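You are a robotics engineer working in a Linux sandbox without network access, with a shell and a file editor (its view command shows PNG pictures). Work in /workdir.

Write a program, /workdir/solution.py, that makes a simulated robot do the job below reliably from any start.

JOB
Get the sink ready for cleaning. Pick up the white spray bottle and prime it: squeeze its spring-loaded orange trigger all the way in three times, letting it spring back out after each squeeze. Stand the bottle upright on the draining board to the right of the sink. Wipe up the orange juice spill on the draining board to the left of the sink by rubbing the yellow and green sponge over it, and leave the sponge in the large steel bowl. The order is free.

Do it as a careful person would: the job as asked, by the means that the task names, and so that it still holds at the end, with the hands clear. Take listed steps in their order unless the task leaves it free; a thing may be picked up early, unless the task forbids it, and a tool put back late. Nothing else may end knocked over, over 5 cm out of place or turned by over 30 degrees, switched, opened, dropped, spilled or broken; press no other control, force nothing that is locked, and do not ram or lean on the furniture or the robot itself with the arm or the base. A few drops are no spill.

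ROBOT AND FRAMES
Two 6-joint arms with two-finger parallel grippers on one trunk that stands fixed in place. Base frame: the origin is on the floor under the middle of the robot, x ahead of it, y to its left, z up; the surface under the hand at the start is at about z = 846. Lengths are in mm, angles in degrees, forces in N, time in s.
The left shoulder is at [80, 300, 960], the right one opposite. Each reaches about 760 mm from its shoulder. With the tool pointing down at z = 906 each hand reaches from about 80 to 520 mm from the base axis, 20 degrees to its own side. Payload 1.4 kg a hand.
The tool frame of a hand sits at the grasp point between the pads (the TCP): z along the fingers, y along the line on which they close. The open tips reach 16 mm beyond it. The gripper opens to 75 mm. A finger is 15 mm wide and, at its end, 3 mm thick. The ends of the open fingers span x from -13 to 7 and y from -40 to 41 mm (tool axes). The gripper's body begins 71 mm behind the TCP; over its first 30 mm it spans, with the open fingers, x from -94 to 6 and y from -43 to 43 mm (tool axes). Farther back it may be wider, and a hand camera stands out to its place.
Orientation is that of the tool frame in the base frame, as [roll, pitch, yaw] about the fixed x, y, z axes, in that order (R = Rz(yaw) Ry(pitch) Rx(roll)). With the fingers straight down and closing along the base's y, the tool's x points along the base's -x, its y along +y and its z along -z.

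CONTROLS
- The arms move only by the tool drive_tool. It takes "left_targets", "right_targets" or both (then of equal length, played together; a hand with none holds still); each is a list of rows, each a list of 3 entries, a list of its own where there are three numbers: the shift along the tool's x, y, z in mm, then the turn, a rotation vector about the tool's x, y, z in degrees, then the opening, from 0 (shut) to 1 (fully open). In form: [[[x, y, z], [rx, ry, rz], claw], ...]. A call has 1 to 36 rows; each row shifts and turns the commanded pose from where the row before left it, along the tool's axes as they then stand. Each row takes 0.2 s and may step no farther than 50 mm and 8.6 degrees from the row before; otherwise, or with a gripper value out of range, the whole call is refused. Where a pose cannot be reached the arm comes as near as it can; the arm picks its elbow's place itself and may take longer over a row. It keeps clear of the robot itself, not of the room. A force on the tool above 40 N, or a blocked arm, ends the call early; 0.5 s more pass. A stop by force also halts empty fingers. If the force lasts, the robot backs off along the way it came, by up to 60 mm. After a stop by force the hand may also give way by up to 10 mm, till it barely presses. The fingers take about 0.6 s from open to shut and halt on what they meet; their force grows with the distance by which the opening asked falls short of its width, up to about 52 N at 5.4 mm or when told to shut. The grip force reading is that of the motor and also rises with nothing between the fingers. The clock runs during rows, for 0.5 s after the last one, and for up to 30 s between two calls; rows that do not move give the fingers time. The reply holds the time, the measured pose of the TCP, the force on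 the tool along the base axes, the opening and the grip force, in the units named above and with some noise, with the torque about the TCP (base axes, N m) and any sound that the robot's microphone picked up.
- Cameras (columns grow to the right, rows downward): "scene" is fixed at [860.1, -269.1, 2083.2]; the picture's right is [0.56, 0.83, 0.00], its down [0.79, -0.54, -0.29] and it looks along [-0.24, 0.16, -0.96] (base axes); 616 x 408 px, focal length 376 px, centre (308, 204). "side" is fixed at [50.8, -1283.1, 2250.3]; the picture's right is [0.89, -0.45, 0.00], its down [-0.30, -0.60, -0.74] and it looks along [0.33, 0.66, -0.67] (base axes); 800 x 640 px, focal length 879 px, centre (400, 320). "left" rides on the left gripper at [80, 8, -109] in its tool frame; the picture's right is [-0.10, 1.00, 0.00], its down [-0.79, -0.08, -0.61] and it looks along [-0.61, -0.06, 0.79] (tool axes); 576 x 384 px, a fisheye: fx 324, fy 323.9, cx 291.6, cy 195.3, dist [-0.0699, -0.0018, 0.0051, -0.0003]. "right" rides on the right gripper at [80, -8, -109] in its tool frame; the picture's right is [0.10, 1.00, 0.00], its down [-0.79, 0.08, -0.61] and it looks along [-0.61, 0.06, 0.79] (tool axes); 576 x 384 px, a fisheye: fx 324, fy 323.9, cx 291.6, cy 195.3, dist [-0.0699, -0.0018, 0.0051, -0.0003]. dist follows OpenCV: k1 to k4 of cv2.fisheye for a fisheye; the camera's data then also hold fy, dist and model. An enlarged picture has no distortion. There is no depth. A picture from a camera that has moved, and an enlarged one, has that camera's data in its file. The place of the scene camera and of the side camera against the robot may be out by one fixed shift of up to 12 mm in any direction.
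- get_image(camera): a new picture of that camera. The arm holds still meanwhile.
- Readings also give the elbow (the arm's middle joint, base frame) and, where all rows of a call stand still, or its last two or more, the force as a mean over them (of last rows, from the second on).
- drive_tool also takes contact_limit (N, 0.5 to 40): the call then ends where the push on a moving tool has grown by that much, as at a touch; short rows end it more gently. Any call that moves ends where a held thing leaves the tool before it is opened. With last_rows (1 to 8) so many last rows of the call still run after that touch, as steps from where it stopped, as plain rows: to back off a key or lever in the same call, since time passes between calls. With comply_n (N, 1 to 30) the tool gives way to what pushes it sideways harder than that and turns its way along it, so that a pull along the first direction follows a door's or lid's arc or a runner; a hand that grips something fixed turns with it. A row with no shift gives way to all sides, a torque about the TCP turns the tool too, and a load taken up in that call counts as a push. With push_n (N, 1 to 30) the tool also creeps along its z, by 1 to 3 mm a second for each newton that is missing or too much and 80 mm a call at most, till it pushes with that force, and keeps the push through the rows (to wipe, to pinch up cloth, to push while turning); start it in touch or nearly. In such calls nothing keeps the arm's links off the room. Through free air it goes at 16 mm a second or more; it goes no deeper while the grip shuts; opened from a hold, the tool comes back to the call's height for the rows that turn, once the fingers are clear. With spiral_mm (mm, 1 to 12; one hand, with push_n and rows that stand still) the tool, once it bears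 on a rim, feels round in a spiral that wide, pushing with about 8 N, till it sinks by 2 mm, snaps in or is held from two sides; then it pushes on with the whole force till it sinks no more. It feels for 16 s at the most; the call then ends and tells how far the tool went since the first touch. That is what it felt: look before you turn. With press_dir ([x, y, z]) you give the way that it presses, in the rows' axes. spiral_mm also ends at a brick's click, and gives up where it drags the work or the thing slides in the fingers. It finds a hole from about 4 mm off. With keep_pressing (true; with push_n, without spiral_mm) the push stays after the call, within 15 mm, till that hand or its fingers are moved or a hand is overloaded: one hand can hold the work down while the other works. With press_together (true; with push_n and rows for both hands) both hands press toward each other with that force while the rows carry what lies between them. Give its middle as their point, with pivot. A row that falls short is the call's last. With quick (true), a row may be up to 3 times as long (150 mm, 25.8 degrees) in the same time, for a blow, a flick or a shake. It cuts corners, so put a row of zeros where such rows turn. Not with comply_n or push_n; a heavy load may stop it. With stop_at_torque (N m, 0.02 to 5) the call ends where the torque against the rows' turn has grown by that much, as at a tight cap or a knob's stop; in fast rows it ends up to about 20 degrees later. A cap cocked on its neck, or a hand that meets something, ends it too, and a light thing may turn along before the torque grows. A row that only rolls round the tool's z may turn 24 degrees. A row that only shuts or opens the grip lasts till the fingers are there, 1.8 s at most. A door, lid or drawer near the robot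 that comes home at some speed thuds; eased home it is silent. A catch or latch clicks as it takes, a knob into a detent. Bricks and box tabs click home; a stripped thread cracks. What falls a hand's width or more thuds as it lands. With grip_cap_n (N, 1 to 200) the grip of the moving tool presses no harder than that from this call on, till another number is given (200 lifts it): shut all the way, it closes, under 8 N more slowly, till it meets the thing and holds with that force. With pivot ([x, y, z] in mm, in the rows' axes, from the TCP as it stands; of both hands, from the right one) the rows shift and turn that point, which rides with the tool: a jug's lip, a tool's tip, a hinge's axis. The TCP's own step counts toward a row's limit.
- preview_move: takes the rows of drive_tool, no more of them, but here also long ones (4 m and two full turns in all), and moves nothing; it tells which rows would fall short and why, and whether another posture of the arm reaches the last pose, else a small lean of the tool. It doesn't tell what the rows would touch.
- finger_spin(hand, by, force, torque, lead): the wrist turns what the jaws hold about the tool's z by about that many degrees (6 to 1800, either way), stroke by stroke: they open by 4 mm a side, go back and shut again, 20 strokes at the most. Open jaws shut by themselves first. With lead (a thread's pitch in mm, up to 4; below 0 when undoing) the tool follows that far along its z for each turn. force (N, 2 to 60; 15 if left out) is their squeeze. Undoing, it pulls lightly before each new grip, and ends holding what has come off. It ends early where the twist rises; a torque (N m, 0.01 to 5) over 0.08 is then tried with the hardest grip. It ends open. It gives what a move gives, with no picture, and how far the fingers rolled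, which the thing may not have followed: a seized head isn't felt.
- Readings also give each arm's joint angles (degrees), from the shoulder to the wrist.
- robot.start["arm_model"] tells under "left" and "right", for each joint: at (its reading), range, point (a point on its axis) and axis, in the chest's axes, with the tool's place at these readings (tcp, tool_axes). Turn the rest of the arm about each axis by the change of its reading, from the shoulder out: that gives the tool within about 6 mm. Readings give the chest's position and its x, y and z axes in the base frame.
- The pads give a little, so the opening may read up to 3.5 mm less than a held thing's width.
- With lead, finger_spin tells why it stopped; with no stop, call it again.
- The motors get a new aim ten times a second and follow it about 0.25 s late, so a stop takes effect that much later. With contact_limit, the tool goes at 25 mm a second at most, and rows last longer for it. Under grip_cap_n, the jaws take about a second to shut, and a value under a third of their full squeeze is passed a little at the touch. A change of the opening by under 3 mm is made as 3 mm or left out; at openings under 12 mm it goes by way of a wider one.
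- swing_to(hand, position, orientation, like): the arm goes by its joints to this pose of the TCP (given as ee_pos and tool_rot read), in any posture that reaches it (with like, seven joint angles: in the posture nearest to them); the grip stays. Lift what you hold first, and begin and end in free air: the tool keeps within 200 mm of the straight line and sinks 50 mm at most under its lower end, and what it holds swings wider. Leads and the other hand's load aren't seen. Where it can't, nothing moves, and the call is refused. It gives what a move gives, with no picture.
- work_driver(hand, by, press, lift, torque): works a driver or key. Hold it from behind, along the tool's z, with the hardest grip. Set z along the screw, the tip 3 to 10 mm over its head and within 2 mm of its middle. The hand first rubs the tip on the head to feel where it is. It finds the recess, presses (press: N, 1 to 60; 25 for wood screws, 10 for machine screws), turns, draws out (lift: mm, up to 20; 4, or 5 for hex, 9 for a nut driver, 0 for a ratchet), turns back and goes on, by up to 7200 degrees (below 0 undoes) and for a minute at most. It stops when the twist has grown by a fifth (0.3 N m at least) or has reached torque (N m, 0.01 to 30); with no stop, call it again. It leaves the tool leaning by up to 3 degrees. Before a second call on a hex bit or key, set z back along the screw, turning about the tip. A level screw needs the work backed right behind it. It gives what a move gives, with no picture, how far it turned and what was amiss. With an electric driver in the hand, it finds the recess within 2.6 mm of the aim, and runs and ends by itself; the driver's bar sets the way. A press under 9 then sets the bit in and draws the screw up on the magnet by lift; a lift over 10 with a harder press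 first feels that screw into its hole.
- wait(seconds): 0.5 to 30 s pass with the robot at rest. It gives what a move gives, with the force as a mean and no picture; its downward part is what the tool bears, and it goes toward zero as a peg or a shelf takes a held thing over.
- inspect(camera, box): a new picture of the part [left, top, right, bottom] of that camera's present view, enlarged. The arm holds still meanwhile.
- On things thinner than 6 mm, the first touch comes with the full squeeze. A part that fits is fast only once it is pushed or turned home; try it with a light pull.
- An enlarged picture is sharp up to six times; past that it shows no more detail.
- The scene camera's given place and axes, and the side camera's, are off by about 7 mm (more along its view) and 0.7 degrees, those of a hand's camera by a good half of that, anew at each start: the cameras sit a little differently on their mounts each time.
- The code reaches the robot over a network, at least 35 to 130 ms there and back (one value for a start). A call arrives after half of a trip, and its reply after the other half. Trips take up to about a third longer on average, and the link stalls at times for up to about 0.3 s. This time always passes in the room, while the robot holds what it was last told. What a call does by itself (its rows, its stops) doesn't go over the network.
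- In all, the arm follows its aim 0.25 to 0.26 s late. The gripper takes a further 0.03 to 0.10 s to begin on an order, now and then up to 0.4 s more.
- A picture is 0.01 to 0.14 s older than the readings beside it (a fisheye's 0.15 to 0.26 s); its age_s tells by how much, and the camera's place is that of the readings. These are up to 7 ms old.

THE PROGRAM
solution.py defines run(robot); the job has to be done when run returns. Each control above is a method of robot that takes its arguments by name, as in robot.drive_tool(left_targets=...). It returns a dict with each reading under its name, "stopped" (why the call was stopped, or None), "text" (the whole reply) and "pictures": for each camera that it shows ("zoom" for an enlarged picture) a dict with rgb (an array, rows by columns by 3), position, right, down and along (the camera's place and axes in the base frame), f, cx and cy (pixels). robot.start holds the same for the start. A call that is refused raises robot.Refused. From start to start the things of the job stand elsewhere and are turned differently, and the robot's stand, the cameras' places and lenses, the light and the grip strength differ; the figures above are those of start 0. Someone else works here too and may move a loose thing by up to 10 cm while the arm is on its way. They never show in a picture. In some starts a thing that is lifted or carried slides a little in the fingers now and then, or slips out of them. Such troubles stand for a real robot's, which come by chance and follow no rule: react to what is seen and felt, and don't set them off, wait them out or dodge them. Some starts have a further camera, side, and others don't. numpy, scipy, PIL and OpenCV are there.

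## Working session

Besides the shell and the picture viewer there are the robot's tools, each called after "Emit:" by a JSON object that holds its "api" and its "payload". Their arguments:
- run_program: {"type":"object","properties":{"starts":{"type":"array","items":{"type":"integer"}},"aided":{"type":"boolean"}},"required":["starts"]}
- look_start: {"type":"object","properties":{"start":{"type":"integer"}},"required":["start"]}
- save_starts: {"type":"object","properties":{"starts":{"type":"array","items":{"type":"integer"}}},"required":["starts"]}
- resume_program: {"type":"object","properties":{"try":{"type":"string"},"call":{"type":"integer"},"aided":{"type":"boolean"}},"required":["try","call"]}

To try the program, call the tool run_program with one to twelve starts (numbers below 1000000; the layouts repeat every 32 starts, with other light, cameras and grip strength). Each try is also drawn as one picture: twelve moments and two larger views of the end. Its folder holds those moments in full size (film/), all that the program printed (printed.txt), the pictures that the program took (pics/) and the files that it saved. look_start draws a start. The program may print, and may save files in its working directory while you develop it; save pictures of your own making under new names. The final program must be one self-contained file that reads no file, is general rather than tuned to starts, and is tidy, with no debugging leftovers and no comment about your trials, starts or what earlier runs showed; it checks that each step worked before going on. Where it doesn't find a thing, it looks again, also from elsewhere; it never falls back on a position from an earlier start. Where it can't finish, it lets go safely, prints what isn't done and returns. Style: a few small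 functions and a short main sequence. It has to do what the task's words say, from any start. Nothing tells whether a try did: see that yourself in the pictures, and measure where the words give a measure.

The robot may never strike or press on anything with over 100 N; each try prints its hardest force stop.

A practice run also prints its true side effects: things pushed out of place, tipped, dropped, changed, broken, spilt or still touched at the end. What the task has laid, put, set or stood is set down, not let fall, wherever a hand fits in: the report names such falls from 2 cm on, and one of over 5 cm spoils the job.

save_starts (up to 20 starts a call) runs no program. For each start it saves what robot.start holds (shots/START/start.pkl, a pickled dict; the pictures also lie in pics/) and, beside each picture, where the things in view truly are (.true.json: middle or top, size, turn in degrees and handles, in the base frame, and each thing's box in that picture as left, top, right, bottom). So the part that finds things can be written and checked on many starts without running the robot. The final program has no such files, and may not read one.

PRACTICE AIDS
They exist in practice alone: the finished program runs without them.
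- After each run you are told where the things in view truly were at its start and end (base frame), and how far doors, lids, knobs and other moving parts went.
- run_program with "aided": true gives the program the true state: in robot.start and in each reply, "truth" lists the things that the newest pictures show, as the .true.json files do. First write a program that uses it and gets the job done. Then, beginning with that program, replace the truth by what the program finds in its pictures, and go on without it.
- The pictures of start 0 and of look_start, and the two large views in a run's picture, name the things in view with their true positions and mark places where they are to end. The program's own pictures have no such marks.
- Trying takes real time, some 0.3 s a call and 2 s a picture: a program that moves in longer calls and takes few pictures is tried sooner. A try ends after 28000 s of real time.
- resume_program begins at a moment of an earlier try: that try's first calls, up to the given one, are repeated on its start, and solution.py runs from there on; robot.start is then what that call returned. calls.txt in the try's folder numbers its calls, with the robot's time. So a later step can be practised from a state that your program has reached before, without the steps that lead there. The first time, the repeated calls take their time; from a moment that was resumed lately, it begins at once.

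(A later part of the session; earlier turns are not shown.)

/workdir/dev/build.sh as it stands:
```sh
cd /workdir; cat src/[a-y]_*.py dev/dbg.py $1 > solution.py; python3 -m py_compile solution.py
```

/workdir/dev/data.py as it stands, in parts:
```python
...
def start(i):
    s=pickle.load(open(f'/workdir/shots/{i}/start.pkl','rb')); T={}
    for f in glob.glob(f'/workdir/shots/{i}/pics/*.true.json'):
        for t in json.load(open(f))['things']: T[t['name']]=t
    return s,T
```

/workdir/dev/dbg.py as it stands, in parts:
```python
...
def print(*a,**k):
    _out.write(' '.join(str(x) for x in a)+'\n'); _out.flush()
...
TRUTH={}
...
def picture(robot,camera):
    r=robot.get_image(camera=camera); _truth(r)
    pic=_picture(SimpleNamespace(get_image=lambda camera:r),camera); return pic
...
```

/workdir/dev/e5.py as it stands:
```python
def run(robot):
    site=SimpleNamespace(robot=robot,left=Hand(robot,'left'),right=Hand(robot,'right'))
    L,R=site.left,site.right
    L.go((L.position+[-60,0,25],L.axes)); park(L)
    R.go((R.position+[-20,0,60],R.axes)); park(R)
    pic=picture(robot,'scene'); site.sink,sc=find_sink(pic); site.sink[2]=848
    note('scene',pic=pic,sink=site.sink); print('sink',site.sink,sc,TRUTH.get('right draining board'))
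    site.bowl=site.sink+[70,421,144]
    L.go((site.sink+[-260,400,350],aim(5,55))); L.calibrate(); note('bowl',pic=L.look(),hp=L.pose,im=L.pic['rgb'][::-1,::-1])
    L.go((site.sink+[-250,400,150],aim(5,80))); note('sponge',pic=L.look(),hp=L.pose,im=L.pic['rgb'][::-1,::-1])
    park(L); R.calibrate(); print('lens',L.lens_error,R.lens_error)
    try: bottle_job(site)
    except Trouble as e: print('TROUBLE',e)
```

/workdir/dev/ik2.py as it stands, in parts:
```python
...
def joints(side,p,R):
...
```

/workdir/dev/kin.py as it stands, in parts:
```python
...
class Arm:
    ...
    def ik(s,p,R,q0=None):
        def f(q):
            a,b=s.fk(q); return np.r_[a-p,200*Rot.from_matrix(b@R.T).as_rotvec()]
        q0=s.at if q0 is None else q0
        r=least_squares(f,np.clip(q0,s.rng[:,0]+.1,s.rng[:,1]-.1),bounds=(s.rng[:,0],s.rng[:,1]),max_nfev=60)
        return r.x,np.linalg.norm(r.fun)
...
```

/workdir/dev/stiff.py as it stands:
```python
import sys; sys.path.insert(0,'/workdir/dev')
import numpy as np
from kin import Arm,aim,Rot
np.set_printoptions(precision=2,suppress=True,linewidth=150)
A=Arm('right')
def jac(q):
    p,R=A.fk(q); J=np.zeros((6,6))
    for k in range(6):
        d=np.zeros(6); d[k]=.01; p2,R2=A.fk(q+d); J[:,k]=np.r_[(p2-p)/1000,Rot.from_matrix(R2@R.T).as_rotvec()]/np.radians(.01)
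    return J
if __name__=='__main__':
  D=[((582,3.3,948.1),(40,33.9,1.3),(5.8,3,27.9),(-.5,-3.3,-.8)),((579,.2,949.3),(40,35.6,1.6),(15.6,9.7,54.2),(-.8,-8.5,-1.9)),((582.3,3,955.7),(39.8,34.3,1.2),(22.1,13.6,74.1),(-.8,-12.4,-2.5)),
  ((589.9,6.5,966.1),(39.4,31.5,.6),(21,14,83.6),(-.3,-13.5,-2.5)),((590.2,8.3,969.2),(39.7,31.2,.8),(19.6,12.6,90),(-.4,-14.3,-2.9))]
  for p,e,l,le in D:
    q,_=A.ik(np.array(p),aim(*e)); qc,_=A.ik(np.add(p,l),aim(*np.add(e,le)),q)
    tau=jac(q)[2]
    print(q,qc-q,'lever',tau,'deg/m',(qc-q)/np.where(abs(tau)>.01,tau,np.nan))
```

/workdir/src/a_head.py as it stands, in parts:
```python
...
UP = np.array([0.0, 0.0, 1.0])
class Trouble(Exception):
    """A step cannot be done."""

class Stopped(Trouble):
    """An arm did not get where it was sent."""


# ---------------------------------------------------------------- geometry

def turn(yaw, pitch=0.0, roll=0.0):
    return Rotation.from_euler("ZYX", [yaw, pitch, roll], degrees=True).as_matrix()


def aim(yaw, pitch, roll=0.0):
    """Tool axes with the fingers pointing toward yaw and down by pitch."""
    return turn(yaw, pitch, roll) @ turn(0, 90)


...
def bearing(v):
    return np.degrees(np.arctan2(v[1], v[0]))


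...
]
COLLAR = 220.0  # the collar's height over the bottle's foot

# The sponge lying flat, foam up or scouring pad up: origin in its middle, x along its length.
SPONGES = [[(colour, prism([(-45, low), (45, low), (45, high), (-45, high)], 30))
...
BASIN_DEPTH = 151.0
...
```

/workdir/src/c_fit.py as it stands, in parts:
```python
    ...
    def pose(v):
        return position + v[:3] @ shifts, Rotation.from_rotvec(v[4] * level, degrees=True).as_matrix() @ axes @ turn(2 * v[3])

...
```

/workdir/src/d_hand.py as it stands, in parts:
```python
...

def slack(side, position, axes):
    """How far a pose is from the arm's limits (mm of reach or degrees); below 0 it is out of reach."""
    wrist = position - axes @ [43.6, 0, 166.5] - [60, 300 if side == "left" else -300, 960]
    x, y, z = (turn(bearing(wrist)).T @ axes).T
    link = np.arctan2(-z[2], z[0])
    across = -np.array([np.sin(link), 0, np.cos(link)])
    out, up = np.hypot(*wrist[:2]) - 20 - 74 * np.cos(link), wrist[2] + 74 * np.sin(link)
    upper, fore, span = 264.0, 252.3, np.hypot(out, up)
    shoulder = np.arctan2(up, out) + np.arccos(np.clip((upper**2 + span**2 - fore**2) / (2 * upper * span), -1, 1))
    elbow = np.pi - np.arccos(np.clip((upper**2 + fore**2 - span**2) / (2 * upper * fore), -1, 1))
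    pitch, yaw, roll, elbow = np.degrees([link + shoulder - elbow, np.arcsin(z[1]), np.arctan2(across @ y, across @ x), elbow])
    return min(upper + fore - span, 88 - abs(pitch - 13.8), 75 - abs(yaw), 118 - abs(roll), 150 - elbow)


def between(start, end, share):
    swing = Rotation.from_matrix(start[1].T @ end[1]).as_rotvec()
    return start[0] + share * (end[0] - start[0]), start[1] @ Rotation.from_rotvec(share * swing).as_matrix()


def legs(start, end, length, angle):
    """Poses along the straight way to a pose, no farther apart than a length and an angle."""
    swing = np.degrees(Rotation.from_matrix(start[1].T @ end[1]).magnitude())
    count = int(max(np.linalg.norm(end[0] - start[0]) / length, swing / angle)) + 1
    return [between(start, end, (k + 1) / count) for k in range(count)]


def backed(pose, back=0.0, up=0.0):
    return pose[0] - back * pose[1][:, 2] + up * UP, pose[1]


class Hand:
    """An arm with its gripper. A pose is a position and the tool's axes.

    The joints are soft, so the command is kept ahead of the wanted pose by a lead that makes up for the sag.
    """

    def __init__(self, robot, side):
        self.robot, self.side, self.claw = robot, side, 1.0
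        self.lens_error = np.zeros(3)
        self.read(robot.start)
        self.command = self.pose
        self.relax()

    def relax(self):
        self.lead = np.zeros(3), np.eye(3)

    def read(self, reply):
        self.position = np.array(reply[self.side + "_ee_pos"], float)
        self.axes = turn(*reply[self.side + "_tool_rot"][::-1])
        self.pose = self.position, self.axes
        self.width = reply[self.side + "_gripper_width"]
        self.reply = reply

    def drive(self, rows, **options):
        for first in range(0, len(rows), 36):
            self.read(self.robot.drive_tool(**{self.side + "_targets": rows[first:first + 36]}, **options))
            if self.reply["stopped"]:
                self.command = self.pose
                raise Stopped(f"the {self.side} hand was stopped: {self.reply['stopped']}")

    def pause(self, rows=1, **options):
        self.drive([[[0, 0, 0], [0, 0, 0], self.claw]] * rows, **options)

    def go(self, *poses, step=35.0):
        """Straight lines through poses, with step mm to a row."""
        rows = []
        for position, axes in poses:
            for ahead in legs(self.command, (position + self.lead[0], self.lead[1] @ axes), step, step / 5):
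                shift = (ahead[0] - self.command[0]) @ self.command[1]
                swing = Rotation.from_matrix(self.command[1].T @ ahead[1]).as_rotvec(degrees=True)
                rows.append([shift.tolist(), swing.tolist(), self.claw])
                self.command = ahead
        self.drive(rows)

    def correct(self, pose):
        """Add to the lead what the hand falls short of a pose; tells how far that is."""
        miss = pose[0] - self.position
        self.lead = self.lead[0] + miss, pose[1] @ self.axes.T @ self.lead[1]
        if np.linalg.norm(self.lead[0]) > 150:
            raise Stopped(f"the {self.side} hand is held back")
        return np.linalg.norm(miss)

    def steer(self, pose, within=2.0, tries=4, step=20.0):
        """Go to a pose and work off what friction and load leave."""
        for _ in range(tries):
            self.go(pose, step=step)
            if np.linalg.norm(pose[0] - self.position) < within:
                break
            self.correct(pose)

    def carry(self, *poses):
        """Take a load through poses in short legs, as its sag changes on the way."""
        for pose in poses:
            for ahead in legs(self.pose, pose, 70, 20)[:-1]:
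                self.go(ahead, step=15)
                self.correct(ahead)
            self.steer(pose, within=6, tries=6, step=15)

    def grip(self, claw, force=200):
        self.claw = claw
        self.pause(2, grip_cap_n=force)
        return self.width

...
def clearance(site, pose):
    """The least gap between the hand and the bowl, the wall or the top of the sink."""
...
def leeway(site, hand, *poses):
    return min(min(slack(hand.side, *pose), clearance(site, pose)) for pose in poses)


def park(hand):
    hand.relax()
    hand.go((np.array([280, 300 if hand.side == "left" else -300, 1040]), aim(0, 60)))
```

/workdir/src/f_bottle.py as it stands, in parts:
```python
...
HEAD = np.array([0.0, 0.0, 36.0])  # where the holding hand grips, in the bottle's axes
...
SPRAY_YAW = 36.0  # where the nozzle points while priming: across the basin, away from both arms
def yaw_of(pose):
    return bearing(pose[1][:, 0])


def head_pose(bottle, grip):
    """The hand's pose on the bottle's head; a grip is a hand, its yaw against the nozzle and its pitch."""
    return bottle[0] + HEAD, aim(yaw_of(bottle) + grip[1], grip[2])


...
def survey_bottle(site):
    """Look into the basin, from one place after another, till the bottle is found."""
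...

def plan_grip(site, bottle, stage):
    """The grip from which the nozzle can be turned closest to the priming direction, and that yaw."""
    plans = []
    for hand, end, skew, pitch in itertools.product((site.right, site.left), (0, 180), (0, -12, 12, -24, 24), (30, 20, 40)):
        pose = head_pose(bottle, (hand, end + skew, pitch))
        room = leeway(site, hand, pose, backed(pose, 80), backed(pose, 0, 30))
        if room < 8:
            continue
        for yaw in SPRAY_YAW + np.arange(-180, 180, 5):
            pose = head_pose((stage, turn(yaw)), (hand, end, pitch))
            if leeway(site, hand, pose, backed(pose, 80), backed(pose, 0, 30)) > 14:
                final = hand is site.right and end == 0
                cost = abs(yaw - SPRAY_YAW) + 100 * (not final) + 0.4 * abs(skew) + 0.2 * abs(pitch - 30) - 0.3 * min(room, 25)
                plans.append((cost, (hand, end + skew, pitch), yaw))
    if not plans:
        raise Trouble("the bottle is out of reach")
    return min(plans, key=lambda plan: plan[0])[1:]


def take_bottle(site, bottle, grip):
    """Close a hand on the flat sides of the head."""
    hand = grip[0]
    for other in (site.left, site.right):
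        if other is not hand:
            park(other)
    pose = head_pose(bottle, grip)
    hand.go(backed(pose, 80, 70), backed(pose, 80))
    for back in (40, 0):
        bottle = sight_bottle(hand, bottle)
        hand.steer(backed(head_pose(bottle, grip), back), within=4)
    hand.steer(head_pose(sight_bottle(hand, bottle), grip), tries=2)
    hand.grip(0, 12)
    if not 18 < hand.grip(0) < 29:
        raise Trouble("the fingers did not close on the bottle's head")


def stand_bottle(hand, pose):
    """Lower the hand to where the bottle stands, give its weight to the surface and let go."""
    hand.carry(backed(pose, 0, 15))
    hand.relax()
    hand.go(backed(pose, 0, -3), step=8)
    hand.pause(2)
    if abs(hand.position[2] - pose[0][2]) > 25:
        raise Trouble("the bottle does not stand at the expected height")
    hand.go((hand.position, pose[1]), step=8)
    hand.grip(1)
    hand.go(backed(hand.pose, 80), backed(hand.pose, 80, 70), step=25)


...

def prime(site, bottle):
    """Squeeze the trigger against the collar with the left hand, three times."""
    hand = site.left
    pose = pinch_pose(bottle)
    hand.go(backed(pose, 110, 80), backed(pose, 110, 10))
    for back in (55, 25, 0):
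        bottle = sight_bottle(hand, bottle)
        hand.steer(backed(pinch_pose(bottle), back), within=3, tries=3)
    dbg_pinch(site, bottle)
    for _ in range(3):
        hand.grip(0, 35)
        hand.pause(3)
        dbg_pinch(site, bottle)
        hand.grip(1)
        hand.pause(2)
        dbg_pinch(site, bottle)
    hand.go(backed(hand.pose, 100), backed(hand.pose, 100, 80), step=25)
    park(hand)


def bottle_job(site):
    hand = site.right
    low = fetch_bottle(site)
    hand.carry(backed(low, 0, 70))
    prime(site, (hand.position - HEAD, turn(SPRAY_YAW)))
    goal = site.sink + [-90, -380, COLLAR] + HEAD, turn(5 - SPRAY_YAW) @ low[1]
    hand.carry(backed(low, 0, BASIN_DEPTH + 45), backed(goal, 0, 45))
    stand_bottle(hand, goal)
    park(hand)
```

```bash
cd /workdir; grep -v dq $(ls -d runs/* | tail -1)/dbg.txt | cut -c1-260
```

```text
  r t1.0 n2 p[ 377.4 -302.5  939.1] e[-141.2   89.4 -141.3] lag[ 0.4 -0.2  5.2] [77.8  0.2 77.9] w75.0 g0.0 f[-2.8 -0.2 -2.3]  
  r t2.3 n2 p[ 377.5 -302.6  940.6] e[-134.9   89.4 -135. ] lag[ 0.3 -0.1  3.7] [71.5  0.1 71.6] w0.0 g38.6 f[ 0.5 -0.2 -1.4] {'grip_cap_n': 200} 
TEST 400 45
  r t6.7 n19 p[ 400.  -381.1  872.3] e[-7.7 44.6 89.9] lag[ 0.   1.1 -7.3] [-0.3  0.4  0.1] w0.0 g38.4 f[-2.1  0.5  3.3]  
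  r t7.8 n3 p[ 404.4 -382.7  861. ] e[-7.5 43.5 90. ] lag[0. 0. 0.] [0. 0. 0.] w0.0 g0.2 f[-0.3 -0.7  0.3]  ['stops so far: 1, the hardest at 40 N', 'stopped in row 3 (right hand): the force on the tool passed its limit at 40 N (the readings are from after the
the right hand was stopped: stopped in row 3 (right hand): the force on the tool passed its limit at 40 N (the readings are from after the stop); the commanded pose is now the measured one
  r t8.9 n3 p[ 376.9 -376.9  945.4] e[-8.1 46.9 90.1] lag[ 3.1 -3.1  9.6] [ 0.1 -1.9 -0.1] w0.0 g0.1 f[ 0.5  2.7 -3.7]  ['stops so far: 1, the hardest at 40 N']
TEST 530 80
  r t12.9 n17 p[ 527.9 -380.2  863.8] e[-6.5 80.5  1.8] lag[2.1 0.2 1.2] [-1.5 -0.5 -1.8] w0.0 g0.0 f[0.1 0.5 1.5]  ['stops so far: 1, the hardest at 40 N']
  r t14.0 n3 p[ 528.  -380.7  861. ] e[-7.2 79.4  1.1] lag[  2.    0.7 -26. ] [-0.8  0.6 -1.1] w0.0 g0.2 f[ 3.3 -1.3 13.2]  ['stops so far: 1, the hardest at 40 N']
  r t14.8 n1 p[ 528.  -380.3  860.7] e[-7.2 79.1  1. ] lag[  2.    0.3 -33.7] [-0.8  0.9 -1. ] w0.0 g0.0 f[ 4.1 -2.1 15.5]  ['stops so far: 1, the hardest at 40 N']
  r t15.6 n1 p[ 528.  -380.6  860.5] e[-7.3 78.9  1. ] lag[  2.    0.6 -41.5] [-0.7  1.1 -1. ] w0.0 g0.1 f[ 3.7 -1.4 17.5]  ['stops so far: 1, the hardest at 40 N']
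  r t16.3 n1 p[ 528.  -380.5  860.1] e[-7.8 78.5  0.5] lag[  2.    0.5 -49.1] [-0.2  1.5 -0.5] w0.0 g0.0 f[ 1.6 -2.  19.9]  ['stops so far: 1, the hardest at 40 N']
  r t17.1 n1 p[ 528.  -380.4  859.4] e[-7.8 78.5  0.5] lag[  2.    0.4 -56.4] [-0.2  1.5 -0.5] w0.0 g0.1 f[-1.2 -0.5 23.3]  ['stops so far: 1, the hardest at 40 N']
  r t17.8 n1 p[ 528.  -380.6  859.1] e[-7.8 78.4  0.5] lag[  2.    0.6 -64.1] [-0.2  1.6 -0.5] w0.0 g0.0 f[-0.7 -0.8 23.9]  ['stops so far: 1, the hardest at 40 N']
  r t18.6 n1 p[ 528.1 -380.7  858.6] e[-7.8 78.1  0.5] lag[  1.9   0.7 -71.6] [-0.2  1.9 -0.5] w0.0 g0.0 f[-3.8  0.2 26.3]  ['stops so far: 1, the hardest at 40 N']
  r t19.3 n1 p[ 528.1 -380.7  858.2] e[-7.8 78.   0.5] lag[  1.9   0.7 -79.2] [-0.2  2.  -0.5] w0.0 g0.1 f[-4.8 -0.5 28.9]  ['stops so far: 1, the hardest at 40 N']
  r t20.1 n1 p[ 526.7 -380.3  854.1] e[-7.8 78.3  0.5] lag[  3.3   0.3 -83.1] [-0.2  1.7 -0.5] w0.0 g0.1 f[-3.6 -0.5 30.7]  ['stops so far: 1, the hardest at 40 N']
  r t20.8 n1 p[ 525.6 -380.3  851.8] e[-7.8 78.5  0.5] lag[  4.4   0.3 -88.8] [-0.2  1.5 -0.5] w0.0 g0.0 f[-5.4 -0.4 32.7]  ['stops so far: 1, the hardest at 40 N']
  r t22.0 n1 p[ 516.3 -378.8  862.5] e[-6.6 80.2  1.7] lag[0. 0. 0.] [0. 0. 0.] w0.0 g0.1 f[-0.9  0.6  4.5]  ['stops so far: 2, the hardest at 40 N', 'stopped in row 1 (right hand): the arm was blocked (hand on something outside); the commanded pose is now the
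the right hand was stopped: stopped in row 1 (right hand): the arm was blocked (hand on something outside); the commanded pose is now the measured one
  r t23.2 n3 p[ 513.7 -378.8  934.8] e[-7.1 79.6  1.1] lag[-3.7 -1.2 20.2] [-0.9  0.4 -1.1] w0.0 g0.0 f[ 0.3 -0.1 -2.1]  ['stops so far: 2, the hardest at 40 N']
TEST 730 35
  r t27.6 n18 p[ 739.7 -383.1  868. ] e[-8.  33.1 89.6] lag[-9.7  3.1 -3. ] [-0.   1.9  0.4] w0.0 g0.0 f[ 0.7 -0.8  0.7]  ['stops so far: 2, the hardest at 40 N']
  r t28.7 n3 p[ 745.9 -384.6  856.6] e[-7.9 30.8 89.7] lag[-15.9   4.6 -21.6] [-0.1  4.2  0.3] w0.0 g0.0 f[-3.6 -0.2  4.4]  ['stops so far: 2, the hardest at 40 N']
  r t29.5 n1 p[ 748.2 -385.2  856.2] e[-7.7 29.7 89.8] lag[-18.2   5.2 -29.2] [-0.3  5.3  0.2] w0.0 g0.1 f[-8.3  1.3  5.8]  ['stops so far: 2, the hardest at 40 N']
  r t30.2 n1 p[ 750.8 -386.5  855.5] e[-7.4 28.6 90.1] lag[-20.8   6.5 -36.5] [-0.6  6.4 -0.1] w0.0 g0.0 f[-10.9   2.    5.8]  ['stops so far: 2, the hardest at 40 N']
  r t31.0 n1 p[ 753.6 -387.4  855. ] e[-7.6 27.4 90.2] lag[-23.6   7.4 -44. ] [-0.4  7.6 -0.2] w0.0 g0.1 f[-12.1   0.2   7.6]  ['stops so far: 2, the hardest at 40 N']
  r t31.7 n1 p[ 756.2 -388.1  854.2] e[-7.7 26.3 90.3] lag[-26.2   8.1 -51.2] [-0.3  8.7 -0.3] w0.0 g0.0 f[-11.5   0.8   8.4]  ['stops so far: 2, the hardest at 40 N']
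  r t32.5 n1 p[ 759.2 -388.5  853.8] e[-7.5 25.1 90.4] lag[-29.2   8.5 -58.8] [-0.5  9.9 -0.4] w0.0 g0.1 f[-11.8   0.3   8.8]  ['stops so far: 2, the hardest at 40 N']
  r t33.2 n1 p[ 761.8 -388.8  854.2] e[-7.4 24.5 90.8] lag[-31.8   8.8 -67.2] [-0.6 10.5 -0.8] w0.0 g0.0 f[-11.4   1.2  10.7]  ['stops so far: 2, the hardest at 40 N']
  r t34.0 n1 p[ 766.  -389.5  855.8] e[-7.4 23.2 91.1] lag[-36.    9.5 -76.8] [-0.6 11.8 -1.1] w0.0 g0.0 f[-15.8   1.4  13.9]  ['stops so far: 2, the hardest at 40 N']
  r t34.7 n1 p[ 770.1 -390.   857.3] e[-7.2 21.8 91.4] lag[-40.1  10.  -86.3] [-0.8 13.2 -1.4] w0.0 g0.0 f[-14.9   0.4  16.7]  ['stops so far: 2, the hardest at 40 N']
  r t35.5 n1 p[ 772.9 -390.8  859.4] e[-7.2 20.3 91.6] lag[-42.9  10.8 -96.4] [-0.8 14.7 -1.6] w0.0 g0.1 f[-10.1  -0.3  13.7]  ['stops so far: 2, the hardest at 40 N']
  r t36.2 n1 p[ 776.4 -390.8  860.7] e[-6.9 19.2 91.6] lag[ -46.4   10.8 -105.7] [-1.1 15.8 -1.6] w0.0 g0.0 f[-12.7   0.3  15.4]  ['stops so far: 2, the hardest at 40 N']
  r t37.0 n1 p[ 779.1 -392.1  862.3] e[-7.1 17.9 91.8] lag[ -49.1   12.1 -115.3] [-0.9 17.1 -1.8] w0.0 g0.1 f[-12.4  -0.1  15.4]  ['stops so far: 2, the hardest at 40 N']
  r t38.3 n1 p[ 783.3 -392.2  873.9] e[-6.3 14.8 92.3] lag[0. 0. 0.] [0. 0. 0.] w0.0 g0.1 f[-0.4 -0.6  0.7]  ['stops so far: 3, the hardest at 40 N', 'stopped in row 1 (right hand): the arm was blocked (hand on something outside); the commanded pose is now the
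the right hand was stopped: stopped in row 1 (right hand): the arm was blocked (hand on something outside); the commanded pose is now the measured one
  r t39.6 n4 p[ 708.6 -379.9  933.2] e[-8.2 38.  90.3] lag[ 1.4 -0.1 21.8] [ 0.2 -3.  -0.3] w0.0 g0.0 f[-4.   1.2 -3.6]  ['stops so far: 3, the hardest at 40 N']
```

```bash
cd /workdir; cat > /tmp/a.py <<'E'
import sys; sys.path.insert(0,'/workdir/dev')
from stiff import *
D=[((590.2,8.3,969.2),(39.7,31.2,.8),(19.6,12.6,90),(-.4,-14.3,-2.9)),((525.6,-380.3,851.8),(-7.8,78.5,.5),(4.4,.3,-88.8),(-.2,1.5,-.5)),((779.1,-392.1,862.3),(-7.1,17.9,91.8),(-49.1,12.1,-115.3),(-.9,17.1,-1.8)),((776.4,-390.8,860.7),(-6.9,19.2,91.6),(-46.4,10.8,-105.7),(-1.1,15.8,-1.6))]
for p,e,l,le in D:
    q,_=A.ik(np.array(p),aim(*e)); qc,_=A.ik(np.add(p,l),aim(*np.add(e,le)),q)
    print(q,qc-q,np.linalg.norm(qc-q))
E
python3 /tmp/a.py; grep -h "blocked" runs/00[89]*/dbg.txt | cut -c150-600 | head -3
```

```text
[27.85 38.16 73.72  9.87 79.87 -5.41] [-0.04 -3.75 -2.95 -7.82 -0.87 -0.08] 9.206671024309625
[-9.79 48.61 63.91 55.98 89.6  -1.45] [  0.18   9.26   3.62 -11.38   0.12  -0.14] 15.11768428261498
[-11.79  71.38  58.05 -21.48  85.53  90.35] [ 0.61  2.66  7.49  6.94  1.86 -2.18] 10.947739682395106
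[-11.76  70.62  58.71 -20.07  85.4   89.99] [ 0.58  2.15  7.44  6.19  1.98 -1.83] 10.290886536198542
ght hand): the arm was blocked; the commanded pose is now the measured one']

 'stopped in row 1 (right hand): the arm was blocked (hand on something outside); the commanded pose is now the measured one']
```

```bash
cd /workdir; python3 - <<'E'
s=open('src/d_hand.py').read()
a=s.index('def slack'); b=s.index('def between')
s=s[:a]+'''def posture(side, pose):
    """The arm at a pose: how far it is from its limits (mm of reach or degrees), and its soft joints.

    The joints are listed from the hand inward, each as a point, an axis and a stiffness (N m / rad).
    """
    position, axes = pose
    base, wrist = np.array([60, 300 if side == "left" else -300, 960]), position - axes @ [43.6, 0, 166.5]
    plane = turn(bearing(wrist - base))
    x, y, z = (plane.T @ axes).T
    link = np.arctan2(-z[2], z[0])
    across = -np.array([np.sin(link), 0, np.cos(link)])
    shoulder, carpus = base + 20 * plane[:, 0], wrist - 74 * plane @ [np.cos(link), 0, -np.sin(link)]
    out, _, up = (carpus - shoulder) @ plane
    upper, fore, span = 264.0, 252.3, np.hypot(out, up)
    rise = np.arctan2(up, out) + np.arccos(np.clip((upper**2 + span**2 - fore**2) / (2 * upper * span), -1, 1))
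    bend = np.pi - np.arccos(np.clip((upper**2 + fore**2 - span**2) / (2 * upper * fore), -1, 1))
    elbow = shoulder + upper * plane @ [np.cos(rise), 0, np.sin(rise)]
    pitch, yaw, roll, bend = np.degrees([link + rise - bend, np.arcsin(z[1]), np.arctan2(across @ y, across @ x), bend])
    slack = min(upper + fore - span, 88 - abs(pitch - 13.8), 75 - abs(yaw), 118 - abs(roll), 150 - bend)
    return slack, [(wrist, axes[:, 2], 10), (wrist, plane @ across, 10), (carpus, plane[:, 1], 10),
                   (elbow, plane[:, 1], 80), (shoulder, plane[:, 1], 80)]


def braced(side, pose, force):
    """The pose to command for the hand to stay at a pose while it exerts a force."""
    position, axes = pose
    for point, axis, stiffness in posture(side, pose)[1]:
        bend = Rotation.from_rotvec(axis * (axis @ np.cross(pose[0] - point, force)) / (1000 * stiffness)).as_matrix()
        position, axes = point + bend @ (position - point), bend @ axes
    return position, axes


'''+s[b:]
a=s.index('class Hand:'); b=s.index('    def grip(')
s=s[:a]+'''class Hand:
    """An arm with its gripper. A pose is a position and the tool's axes.

    The joints are soft: the command is braced for the force that the hand is to exert,
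    and trimmed by what the hand was last seen to fall short.
    """

    def __init__(self, robot, side):
        self.robot, self.side, self.claw = robot, side, 1.0
        self.lens_error = np.zeros(3)
        self.read(robot.start)
        self.command = self.goal = self.pose
        self.relax()

    def relax(self):
        self.force, self.trim = np.zeros(3), (np.zeros(3), np.eye(3))

    def read(self, reply):
        self.position = np.array(reply[self.side + "_ee_pos"], float)
        self.axes = turn(*reply[self.side + "_tool_rot"][::-1])
        self.pose = self.position, self.axes
        self.width = reply[self.side + "_gripper_width"]
        self.reply = reply

    def drive(self, rows, **options):
        for first in range(0, len(rows), 36):
            self.read(self.robot.drive_tool(**{self.side + "_targets": rows[first:first + 36]}, **options))
            if self.reply["stopped"]:
                self.command = self.goal = self.pose
                raise Trouble(f"the {self.side} hand was {self.reply['stopped']}")
            if "out of reach" in self.reply["text"]:
                self.command, self.goal = braced(self.side, self.pose, self.force), self.pose
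                return

    def pause(self, rows=1, **options):
        self.drive([[[0, 0, 0], [0, 0, 0], self.claw]] * rows, **options)

    def rows_to(self, pose, step):
        """The rows for a straight line to a pose, with step mm to a row."""
        rows = []
        for self.goal in legs(self.goal, pose, step, step / 5):
            position, axes = braced(self.side, self.goal, self.force)
            for ahead in legs(self.command, (position + self.trim[0], self.trim[1] @ axes), min(2 * step, 48), 8):
                shift = (ahead[0] - self.command[0]) @ self.command[1]
                swing = Rotation.from_matrix(self.command[1].T @ ahead[1]).as_rotvec(degrees=True)
                rows.append([shift.tolist(), swing.tolist(), self.claw])
                self.command = ahead
        return rows

    def go(self, *poses, step=35.0):
        self.drive([row for pose in poses for row in self.rows_to(pose, step)])

    def steer(self, pose, within=2.0, tries=3, step=20.0):
        """Go to a pose and work off what the joints' friction leaves."""
        for _ in range(tries):
            self.go(pose, step=step)
            miss = pose[0] - self.position
            if np.linalg.norm(miss) < within:
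                break
            self.trim = np.clip(self.trim[0] + 0.8 * miss, -20, 20), between(self.pose, pose, 0.8)[1] @ self.axes.T @ self.trim[1]

'''+s[b:]
s=s.replace("min(slack(hand.side, *pose), clearance(site, pose))","min(posture(hand.side, pose)[0], clearance(site, pose))")
s=s.replace('''aim(0, 60)))
''','''aim(0, 60)))
    if np.linalg.norm(hand.command[0] - hand.position) > 8:
        hand.command = hand.pose
''')
open('src/d_hand.py','w').write(s)
s=open('src/a_head.py').read()
s=s.replace('''

class Stopped(Trouble):
    """An arm did not get where it was sent."""
''','')
s=s.replace("over the bottle's foot\n","over the bottle's foot\nBOTTLE_WEIGHT = 7.5  # N\n")
open('src/a_head.py','w').write(s)

s=open('src/f_bottle.py').read()
a=s.index('def plan_grip'); b=s.index('def take_bottle')
s=s[:a]+'''def stage_pose(site, grip, yaw):
    """The hand's pose with the bottle standing in the near part of the basin, its nozzle toward yaw."""
    return head_pose((site.sink + [-95, -55, COLLAR - BASIN_DEPTH], turn(yaw)), (grip[0], 180 * round(grip[1] / 180), grip[2]))


def way_out(site, pitch):
    """The right hand's poses from priming, over the basin's edge, to the bottle's place on the draining board."""
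    return [head_pose((site.sink + [x, y, COLLAR + lift], turn(yaw)), (site.right, 0, pitch)) for x, y, lift, yaw in (
        (-115, -100, -60, SPRAY_YAW), (-115, -105, 40, 28), (-100, -380, 40, 0), (-100, -380, 0, 0))]


def can_prime(site, grip):
    return grip[0] is site.right and abs(grip[1]) < 90 and grip[2] >= 35 and leeway(site, site.right, *way_out(site, grip[2])) > 8


def plan_grip(site, bottle):
    """The grip from which the nozzle can be turned closest to the priming direction, and that yaw."""
    plans = []
    for hand, end, pitch in itertools.product((site.right, site.left), (0, 180), (50, 45, 40, 35, 25, 15)):
        def room(pose):
            return leeway(site, hand, pose, backed(pose, 80), backed(pose, 0, 40))

        yaws = [yaw for yaw in range(-180, 180, 5) if room(stage_pose(site, (hand, end, pitch), SPRAY_YAW + yaw)) > 14]
        for skew in (0, -12, 12, -24, 24):
            grip = hand, end + skew, pitch
            spare = room(head_pose(bottle, grip))
            if yaws and spare > 8:
                off = min(yaws, key=abs)
                cost = abs(off) + 100 * (not can_prime(site, grip)) + 0.4 * abs(skew) - 0.4 * pitch - 0.3 * min(spare, 25)
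                plans.append((cost, grip, SPRAY_YAW + off))
    if not plans:
        raise Trouble("the bottle is out of reach")
    return min(plans, key=lambda plan: plan[0])[1:]


'''+s[b:]
a=s.index('def stand_bottle'); b=s.index('def prime')
s=s[:a]+'''def lift_bottle(hand, *poses):
    hand.force = BOTTLE_WEIGHT * UP
    hand.go(hand.goal, backed(hand.goal, 0, 35), *poses, step=20)


def stand_bottle(hand, pose):
    """Lower the hand to where the bottle stands, give its weight to the surface and let go."""
    hand.go(backed(pose, 0, -5), step=8)
    hand.relax()
    hand.go(backed(pose, 0, -3), step=8)
    if abs(hand.position[2] - pose[0][2]) > 25:
        raise Trouble("the bottle does not stand at the expected height")
    hand.go((hand.position, pose[1]), step=8)
    dbg_state(hand, "stood")
    hand.grip(1)
    hand.go(backed(hand.goal, 80), backed(hand.goal, 80, 70), step=25)


def fetch_bottle(site):
    """Get the bottle into the right hand, nozzle ahead, turning it round in the basin first if need be."""
    for _ in range(6):
        bottle = survey_bottle(site)
        grip, yaw = plan_grip(site, bottle)
        hand, goal = grip[0], stage_pose(site, grip, yaw)
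        print("plan", hand.side, grip[1:], yaw)
        take_bottle(site, bottle, grip)
        goal[0][2] = hand.position[2]
        if can_prime(site, grip):
            lift_bottle(hand, backed(goal, 0, 75))
            return grip
        lift_bottle(hand, backed(goal, 0, 40))
        dbg_state(hand, "moved")
        stand_bottle(hand, goal)
        park(hand)
    raise Trouble("the bottle could not be turned round")


'''+s[b:]
a=s.index('def bottle_job')
s=s[:a]+'''def bottle_job(site):
    hand = site.right
    grip = fetch_bottle(site)
    dbg_state(hand, "lifted")
    prime(site, (hand.position - HEAD, turn(SPRAY_YAW)))
    *way, goal = way_out(site, grip[2])
    hand.go(*way, step=20)
    dbg_state(hand, "over")
    stand_bottle(hand, goal)
    park(hand)
'''
open('src/f_bottle.py','w').write(s)
open('dev/dbg.py','a').write('''def dbg_state(hand,tag):
    if 'truth' not in hand.robot.start: return
    picture(hand.robot,hand.side); print(tag,hand.position,TRUTH.get('spray bottle'),TRUTH.get('sponge'))
''')
s=open('dev/e5.py').read().replace('[-260,400,350],aim(5,55)','[-260,400,320],aim(5,52)'); open('dev/e5.py','w').write(s)
E
sh dev/build.sh dev/e5.py; cat > /tmp/a.py <<'E'
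import glob,sys,time; sys.path.insert(0,'/workdir/dev')
exec(''.join(open(f).read() for f in sorted(glob.glob('/workdir/src/[a-f]_*.py'))))
np.set_printoptions(precision=1,suppress=True,linewidth=150)
from data import start
P=(np.array([590.2,8.3,969.2]),aim(39.7,31.2,.8)); b=braced('right',P,7.5*UP); print(b[0]-P[0],np.degrees(Rotation.from_matrix(b[1]@P[1].T).as_rotvec()))
for i in range(31):
    s,T=start(i); b=T['right draining board']['top']
    site=SimpleNamespace(left=SimpleNamespace(side='left'),right=SimpleNamespace(side='right'),sink=np.array([b[0],b[1]+385,848.]),bowl=np.array(T['large steel bowl']['centre'])+[0,0,73])
    bottle=np.array(T['spray bottle']['centre'])+[0,0,85],turn(T['spray bottle']['yaw']+180); out=[]; t=time.time()
    try:
      for k in range(5):
        grip,yaw=plan_grip(site,bottle); p=head_pose(bottle,grip); g=stage_pose(site,grip,yaw)
        out.append((grip[0].side[0],grip[1],grip[2],round(yaw_of(bottle)),round(yaw),[round(np.linalg.norm(braced(grip[0].side,q,7.5*UP)[0]-q[0])) for q in (p,g)]))
        if can_prime(site,grip): break
        bottle=g[0]-HEAD,turn(yaw)
    except Trouble as e: out.append(e)
    print(i,out,round(time.time()-t,1))
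E
python3 /tmp/a.py
```

```text
[19.3 12.  78.4] [  6.4 -11.6   0.5]
0 [('l', 12, 25, -98, 11, [53, 65]), ('r', 0, 40, 11, 36, [67, 69])] 4.3
1 [('l', 0, 25, -90, 6, [47, 63]), ('r', 0, 45, 6, 36, [57, 58])] 3.5
2 [('r', 0, 40, 60, 36, [69, 68])] 1.8
3 [('r', 0, 40, -3, 36, [57, 65])] 2.4
4 [('l', -12, 25, 21, 21, [85, 58]), ('r', 0, 35, 21, 36, [75, 76])] 4.6
5 [('r', 168, 15, -125, 171, [104, 67]), ('l', 180, 25, 171, 96, [78, 58]), ('r', -24, 35, 96, 36, [61, 76])] 5.6
6 [('r', 24, 35, -42, 36, [60, 66])] 2.2
7 [('l', 180, 40, 159, 91, [75, 48]), ('r', 0, 35, 91, 36, [48, 72])] 4.8
8 [('l', 168, 35, -152, 101, [66, 53]), ('r', -24, 25, 101, 36, [67, 87]), ('r', 0, 40, 36, 36, [74, 74]), ('r', 0, 40, 36, 36, [74, 74]), ('r', 0, 40, 36, 36, [74, 74])] 10.6
9 [('l', 0, 35, -91, 31, [46, 45]), ('r', 0, 35, 31, 36, [75, 75])] 2.8
10 [('r', 0, 40, 41, 36, [72, 65])] 1.5
11 [('r', 0, 40, 84, 36, [52, 62])] 1.3
12 [('r', -12, 35, 71, 36, [76, 76])] 1.9
13 [('l', 180, 25, -148, 96, [61, 58]), ('r', -24, 35, 96, 36, [61, 76])] 3.5
14 [('l', 168, 35, -154, 91, [59, 50]), ('r', 0, 35, 91, 36, [48, 72])] 3.5
15 [('l', 168, 40, -128, 91, [39, 48]), ('r', 0, 35, 91, 36, [48, 72])] 3.9
16 [('l', 180, 35, 174, 91, [74, 45]), ('r', 0, 35, 91, 36, [53, 75])] 4.5
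17 [('l', 0, 40, -76, 21, [51, 48]), ('r', 0, 40, 21, 36, [66, 68])] 4.7
18 [('l', 180, 35, -174, 91, [61, 50]), ('r', 0, 35, 91, 36, [48, 72])] 4.7
19 [('r', -24, 25, 79, 36, [79, 84]), ('r', 0, 35, 36, 36, [76, 76])] 4.3
20 [('l', 0, 25, -76, 11, [62, 65]), ('r', 0, 40, 11, 36, [67, 69])] 4.4
21 [('r', 0, 45, 43, 36, [60, 58])] 2.0
22 [('r', 24, 35, -37, 36, [61, 72])] 2.1
23 [('r', 0, 40, 60, 36, [66, 68])] 2.3
24 [('r', 0, 40, 48, 36, [69, 68])] 2.1
25 [('l', 180, 35, 153, 91, [75, 45]), ('r', 0, 35, 91, 36, [53, 75])] 3.8
26 [('l', 24, 25, -79, 16, [88, 55]), ('r', 0, 40, 16, 36, [65, 68])] 3.9
27 [('l', 180, 15, 176, 106, [99, 65]), ('r', -24, 25, 106, 36, [58, 84]), ('r', 0, 35, 36, 36, [76, 76])] 6.3
28 [('r', 0, 40, 58, 36, [72, 68])] 2.1
29 [('r', 12, 35, -40, 36, [52, 76])] 1.5
30 [('r', 0, 40, -28, 36, [54, 62])] 1.8
```

```bash
cd /workdir; cat > /tmp/b.py <<'E'
import glob,sys,time; sys.path.insert(0,'/workdir/dev')
exec(''.join(open(f).read() for f in sorted(glob.glob('/workdir/src/[a-f]_*.py'))))
for x,y in ((540,-5),(535,-15),(530,-25),(560,15)):
  for z in (1144,1134):
    print(x,y,z,[(p,round(posture('right',(np.array([x,y,z]),aim(30,p)))[0]),round(np.linalg.norm(braced('right',(np.array([x,y,1030.]),aim(36,p)),7.5*UP)[0]-[x,y,1030]))) for p in (25,30,35,40,45)])
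E
python3 /tmp/b.py
```

```text
540 -5 1144 [(25, 43, 82), (30, 22, 77), (35, 1, 73), (40, -21, 67), (45, -42, 62)]
540 -5 1134 [(25, 50, 82), (30, 29, 77), (35, 8, 73), (40, -14, 67), (45, -35, 62)]
535 -15 1144 [(25, 50, 81), (30, 29, 76), (35, 7, 72), (40, -14, 67), (45, -35, 61)]
535 -15 1134 [(25, 57, 81), (30, 36, 76), (35, 14, 72), (40, -7, 67), (45, -28, 61)]
530 -25 1144 [(25, 57, 80), (30, 35, 76), (35, 14, 71), (40, -7, 66), (45, -28, 60)]
530 -25 1134 [(25, 62, 80), (30, 42, 76), (35, 21, 71), (40, 0, 66), (45, -21, 60)]
560 15 1144 [(25, 23, 84), (30, 2, 80), (35, -20, 75), (40, -41, 70), (45, -62, 63)]
560 15 1134 [(25, 29, 84), (30, 8, 80), (35, -13, 75), (40, -34, 70), (45, -56, 63)]
```

```bash
cd /workdir; python3 - <<'E'
s=open('src/f_bottle.py').read()
s=s.replace("(-115, -100, -60, SPRAY_YAW), (-115, -105, 40, 28)","(-115, -105, -80, SPRAY_YAW), (-115, -105, 40, 28)")
s=s.replace("grip[2] >= 35 and leeway(site, site.right, *way_out(site, grip[2])) > 8","grip[2] >= 30 and leeway(site, site.right, *way_out(site, grip[2])) > 12")
s=s.replace("(50, 45, 40, 35, 25, 15)","(45, 40, 35, 30, 22, 15)").replace("range(-180, 180, 5)","range(-150, 151, 6)").replace("[-95, -55, COLLAR","[-95, -60, COLLAR")
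s=s.replace("lift_bottle(hand, backed(goal, 0, 75))","lift_bottle(hand, backed(way_out(site, grip[2])[0], 0, 20), way_out(site, grip[2])[0])")
s=s.replace("*way, goal = way_out","_, *way, goal = way_out")
open('src/f_bottle.py','w').write(s)
E
sh dev/build.sh dev/e5.py; python3 /tmp/a.py | awk 'length>60'
```

```text
0 [('l', 12, 22, -98, 12, [53, 65]), ('r', 0, 35, 12, 36, [72, 73])] 2.0
1 [('l', 0, 22, -90, 6, [47, 64]), ('r', 0, 45, 6, 36, [57, 57])] 1.7
4 [('l', 0, 22, 21, 18, [78, 60]), ('r', 0, 35, 18, 36, [75, 76])] 1.9
5 [('r', 168, 15, -125, 168, [104, 64]), ('l', 180, 35, 168, 102, [73, 59]), ('r', -24, 35, 102, 36, [57, 76])] 2.7
7 [('l', 180, 35, 159, 90, [80, 50]), ('r', 0, 40, 90, 36, [47, 67])] 2.5
8 [('l', 180, 30, -152, 96, [61, 53]), ('r', -24, 30, 96, 36, [68, 83])] 2.4
9 [('l', 0, 35, -91, 30, [46, 45]), ('r', 0, 35, 30, 36, [74, 75])] 1.9
13 [('l', 180, 30, -148, 102, [60, 61]), ('r', -24, 35, 102, 36, [57, 76])] 2.1
14 [('l', 168, 35, -154, 90, [59, 50]), ('r', 0, 40, 90, 36, [47, 67])] 2.2
15 [('l', 168, 35, -128, 90, [40, 50]), ('r', 0, 40, 90, 36, [47, 67])] 1.9
16 [('l', 180, 35, 174, 90, [74, 45]), ('r', 0, 35, 90, 36, [53, 75])] 1.8
17 [('l', 0, 35, -76, 24, [53, 49]), ('r', 0, 40, 24, 36, [67, 67])] 2.4
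18 [('l', 180, 35, -174, 90, [61, 50]), ('r', 0, 40, 90, 36, [47, 67])] 2.1
20 [('l', 0, 22, -76, 12, [62, 65]), ('r', 0, 35, 12, 36, [72, 73])] 2.7
25 [('l', 180, 35, 153, 90, [75, 45]), ('r', 0, 35, 90, 36, [53, 75])] 2.9
26 [('l', 12, 22, -79, 12, [82, 57]), ('r', 0, 40, 12, 36, [64, 67])] 3.0
27 [('l', 168, 22, 176, 102, [100, 63]), ('r', -24, 35, 102, 36, [57, 76])] 3.1
```

Emit:
{"api": "run_program", "payload": {"starts": [10], "aided": true}}

```text
start 10: the program ran to its end; ended at 135 s after 88 calls; force stops 0; side effects: sponge was laid on the spill, not wiped over it; picture: runs/010_start10/film.png
truly, at the start (base frame, mm): spray bottle middle [583.0, -5.0, 832.0], turned -139.0 degrees; spray bottle trigger middle [611.0, 18.0, 922.0], turned to -0.0 degrees (shut 0.0, open 20.0); right draining board top [605.0, -385.0, 846.0], turned -90.0 degrees; sponge middle [398.0, 461.0, 863.0]; large steel bowl middle [675.0, 421.0, 919.0], turned -90.0 degrees; black cupboard door middle [321.0, 281.0, 473.0], turned to 0.0 degrees (shut 0.0, open 92.0); white cupboard door middle [321.0, -261.0, 473.0], turned to 0.0 degrees (shut 0.0, open 110.0); stop cock middle [203.0, 602.0, 1160.0], turned to 90.0 degrees (shut 0.0, open 90.0)
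truly, at the end (base frame, mm): spray bottle middle [497.0, -372.0, 981.0], turned -178.0 degrees; spray bottle trigger middle [534.0, -370.0, 1072.0], turned to -0.0 degrees (shut 0.0, open 20.0); right draining board top [605.0, -385.0, 846.0], turned -90.0 degrees; sponge middle [398.0, 461.0, 863.0]; large steel bowl middle [675.0, 421.0, 919.0], turned -90.0 degrees; stop cock middle [203.0, 602.0, 1160.0], turned to 90.0 degrees (shut 0.0, open 90.0)
truly, parts that move: spray bottle trigger turns from 0 (shut) to 20 (open) degrees: -0 at the start, -0 to 20 on the way, -0 at the end; black cupboard door turns from 0 (shut) to 92 (open) degrees: 0 at the start, 0 to 0 on the way, 0 at the end; white cupboard door turns from 0 (shut) to 110 (open) degrees: 0 at the start, 0 to 0 on the way, 0 at the end; stop cock turns from 0 (shut) to 90 (open) degrees: 90 at the start, 90 to 90 on the way, 90 at the end; tap lever turns from 0 (shut) to 90 (open) degrees: 0 at the start, 0 to 0 on the way, 0 at the end
```

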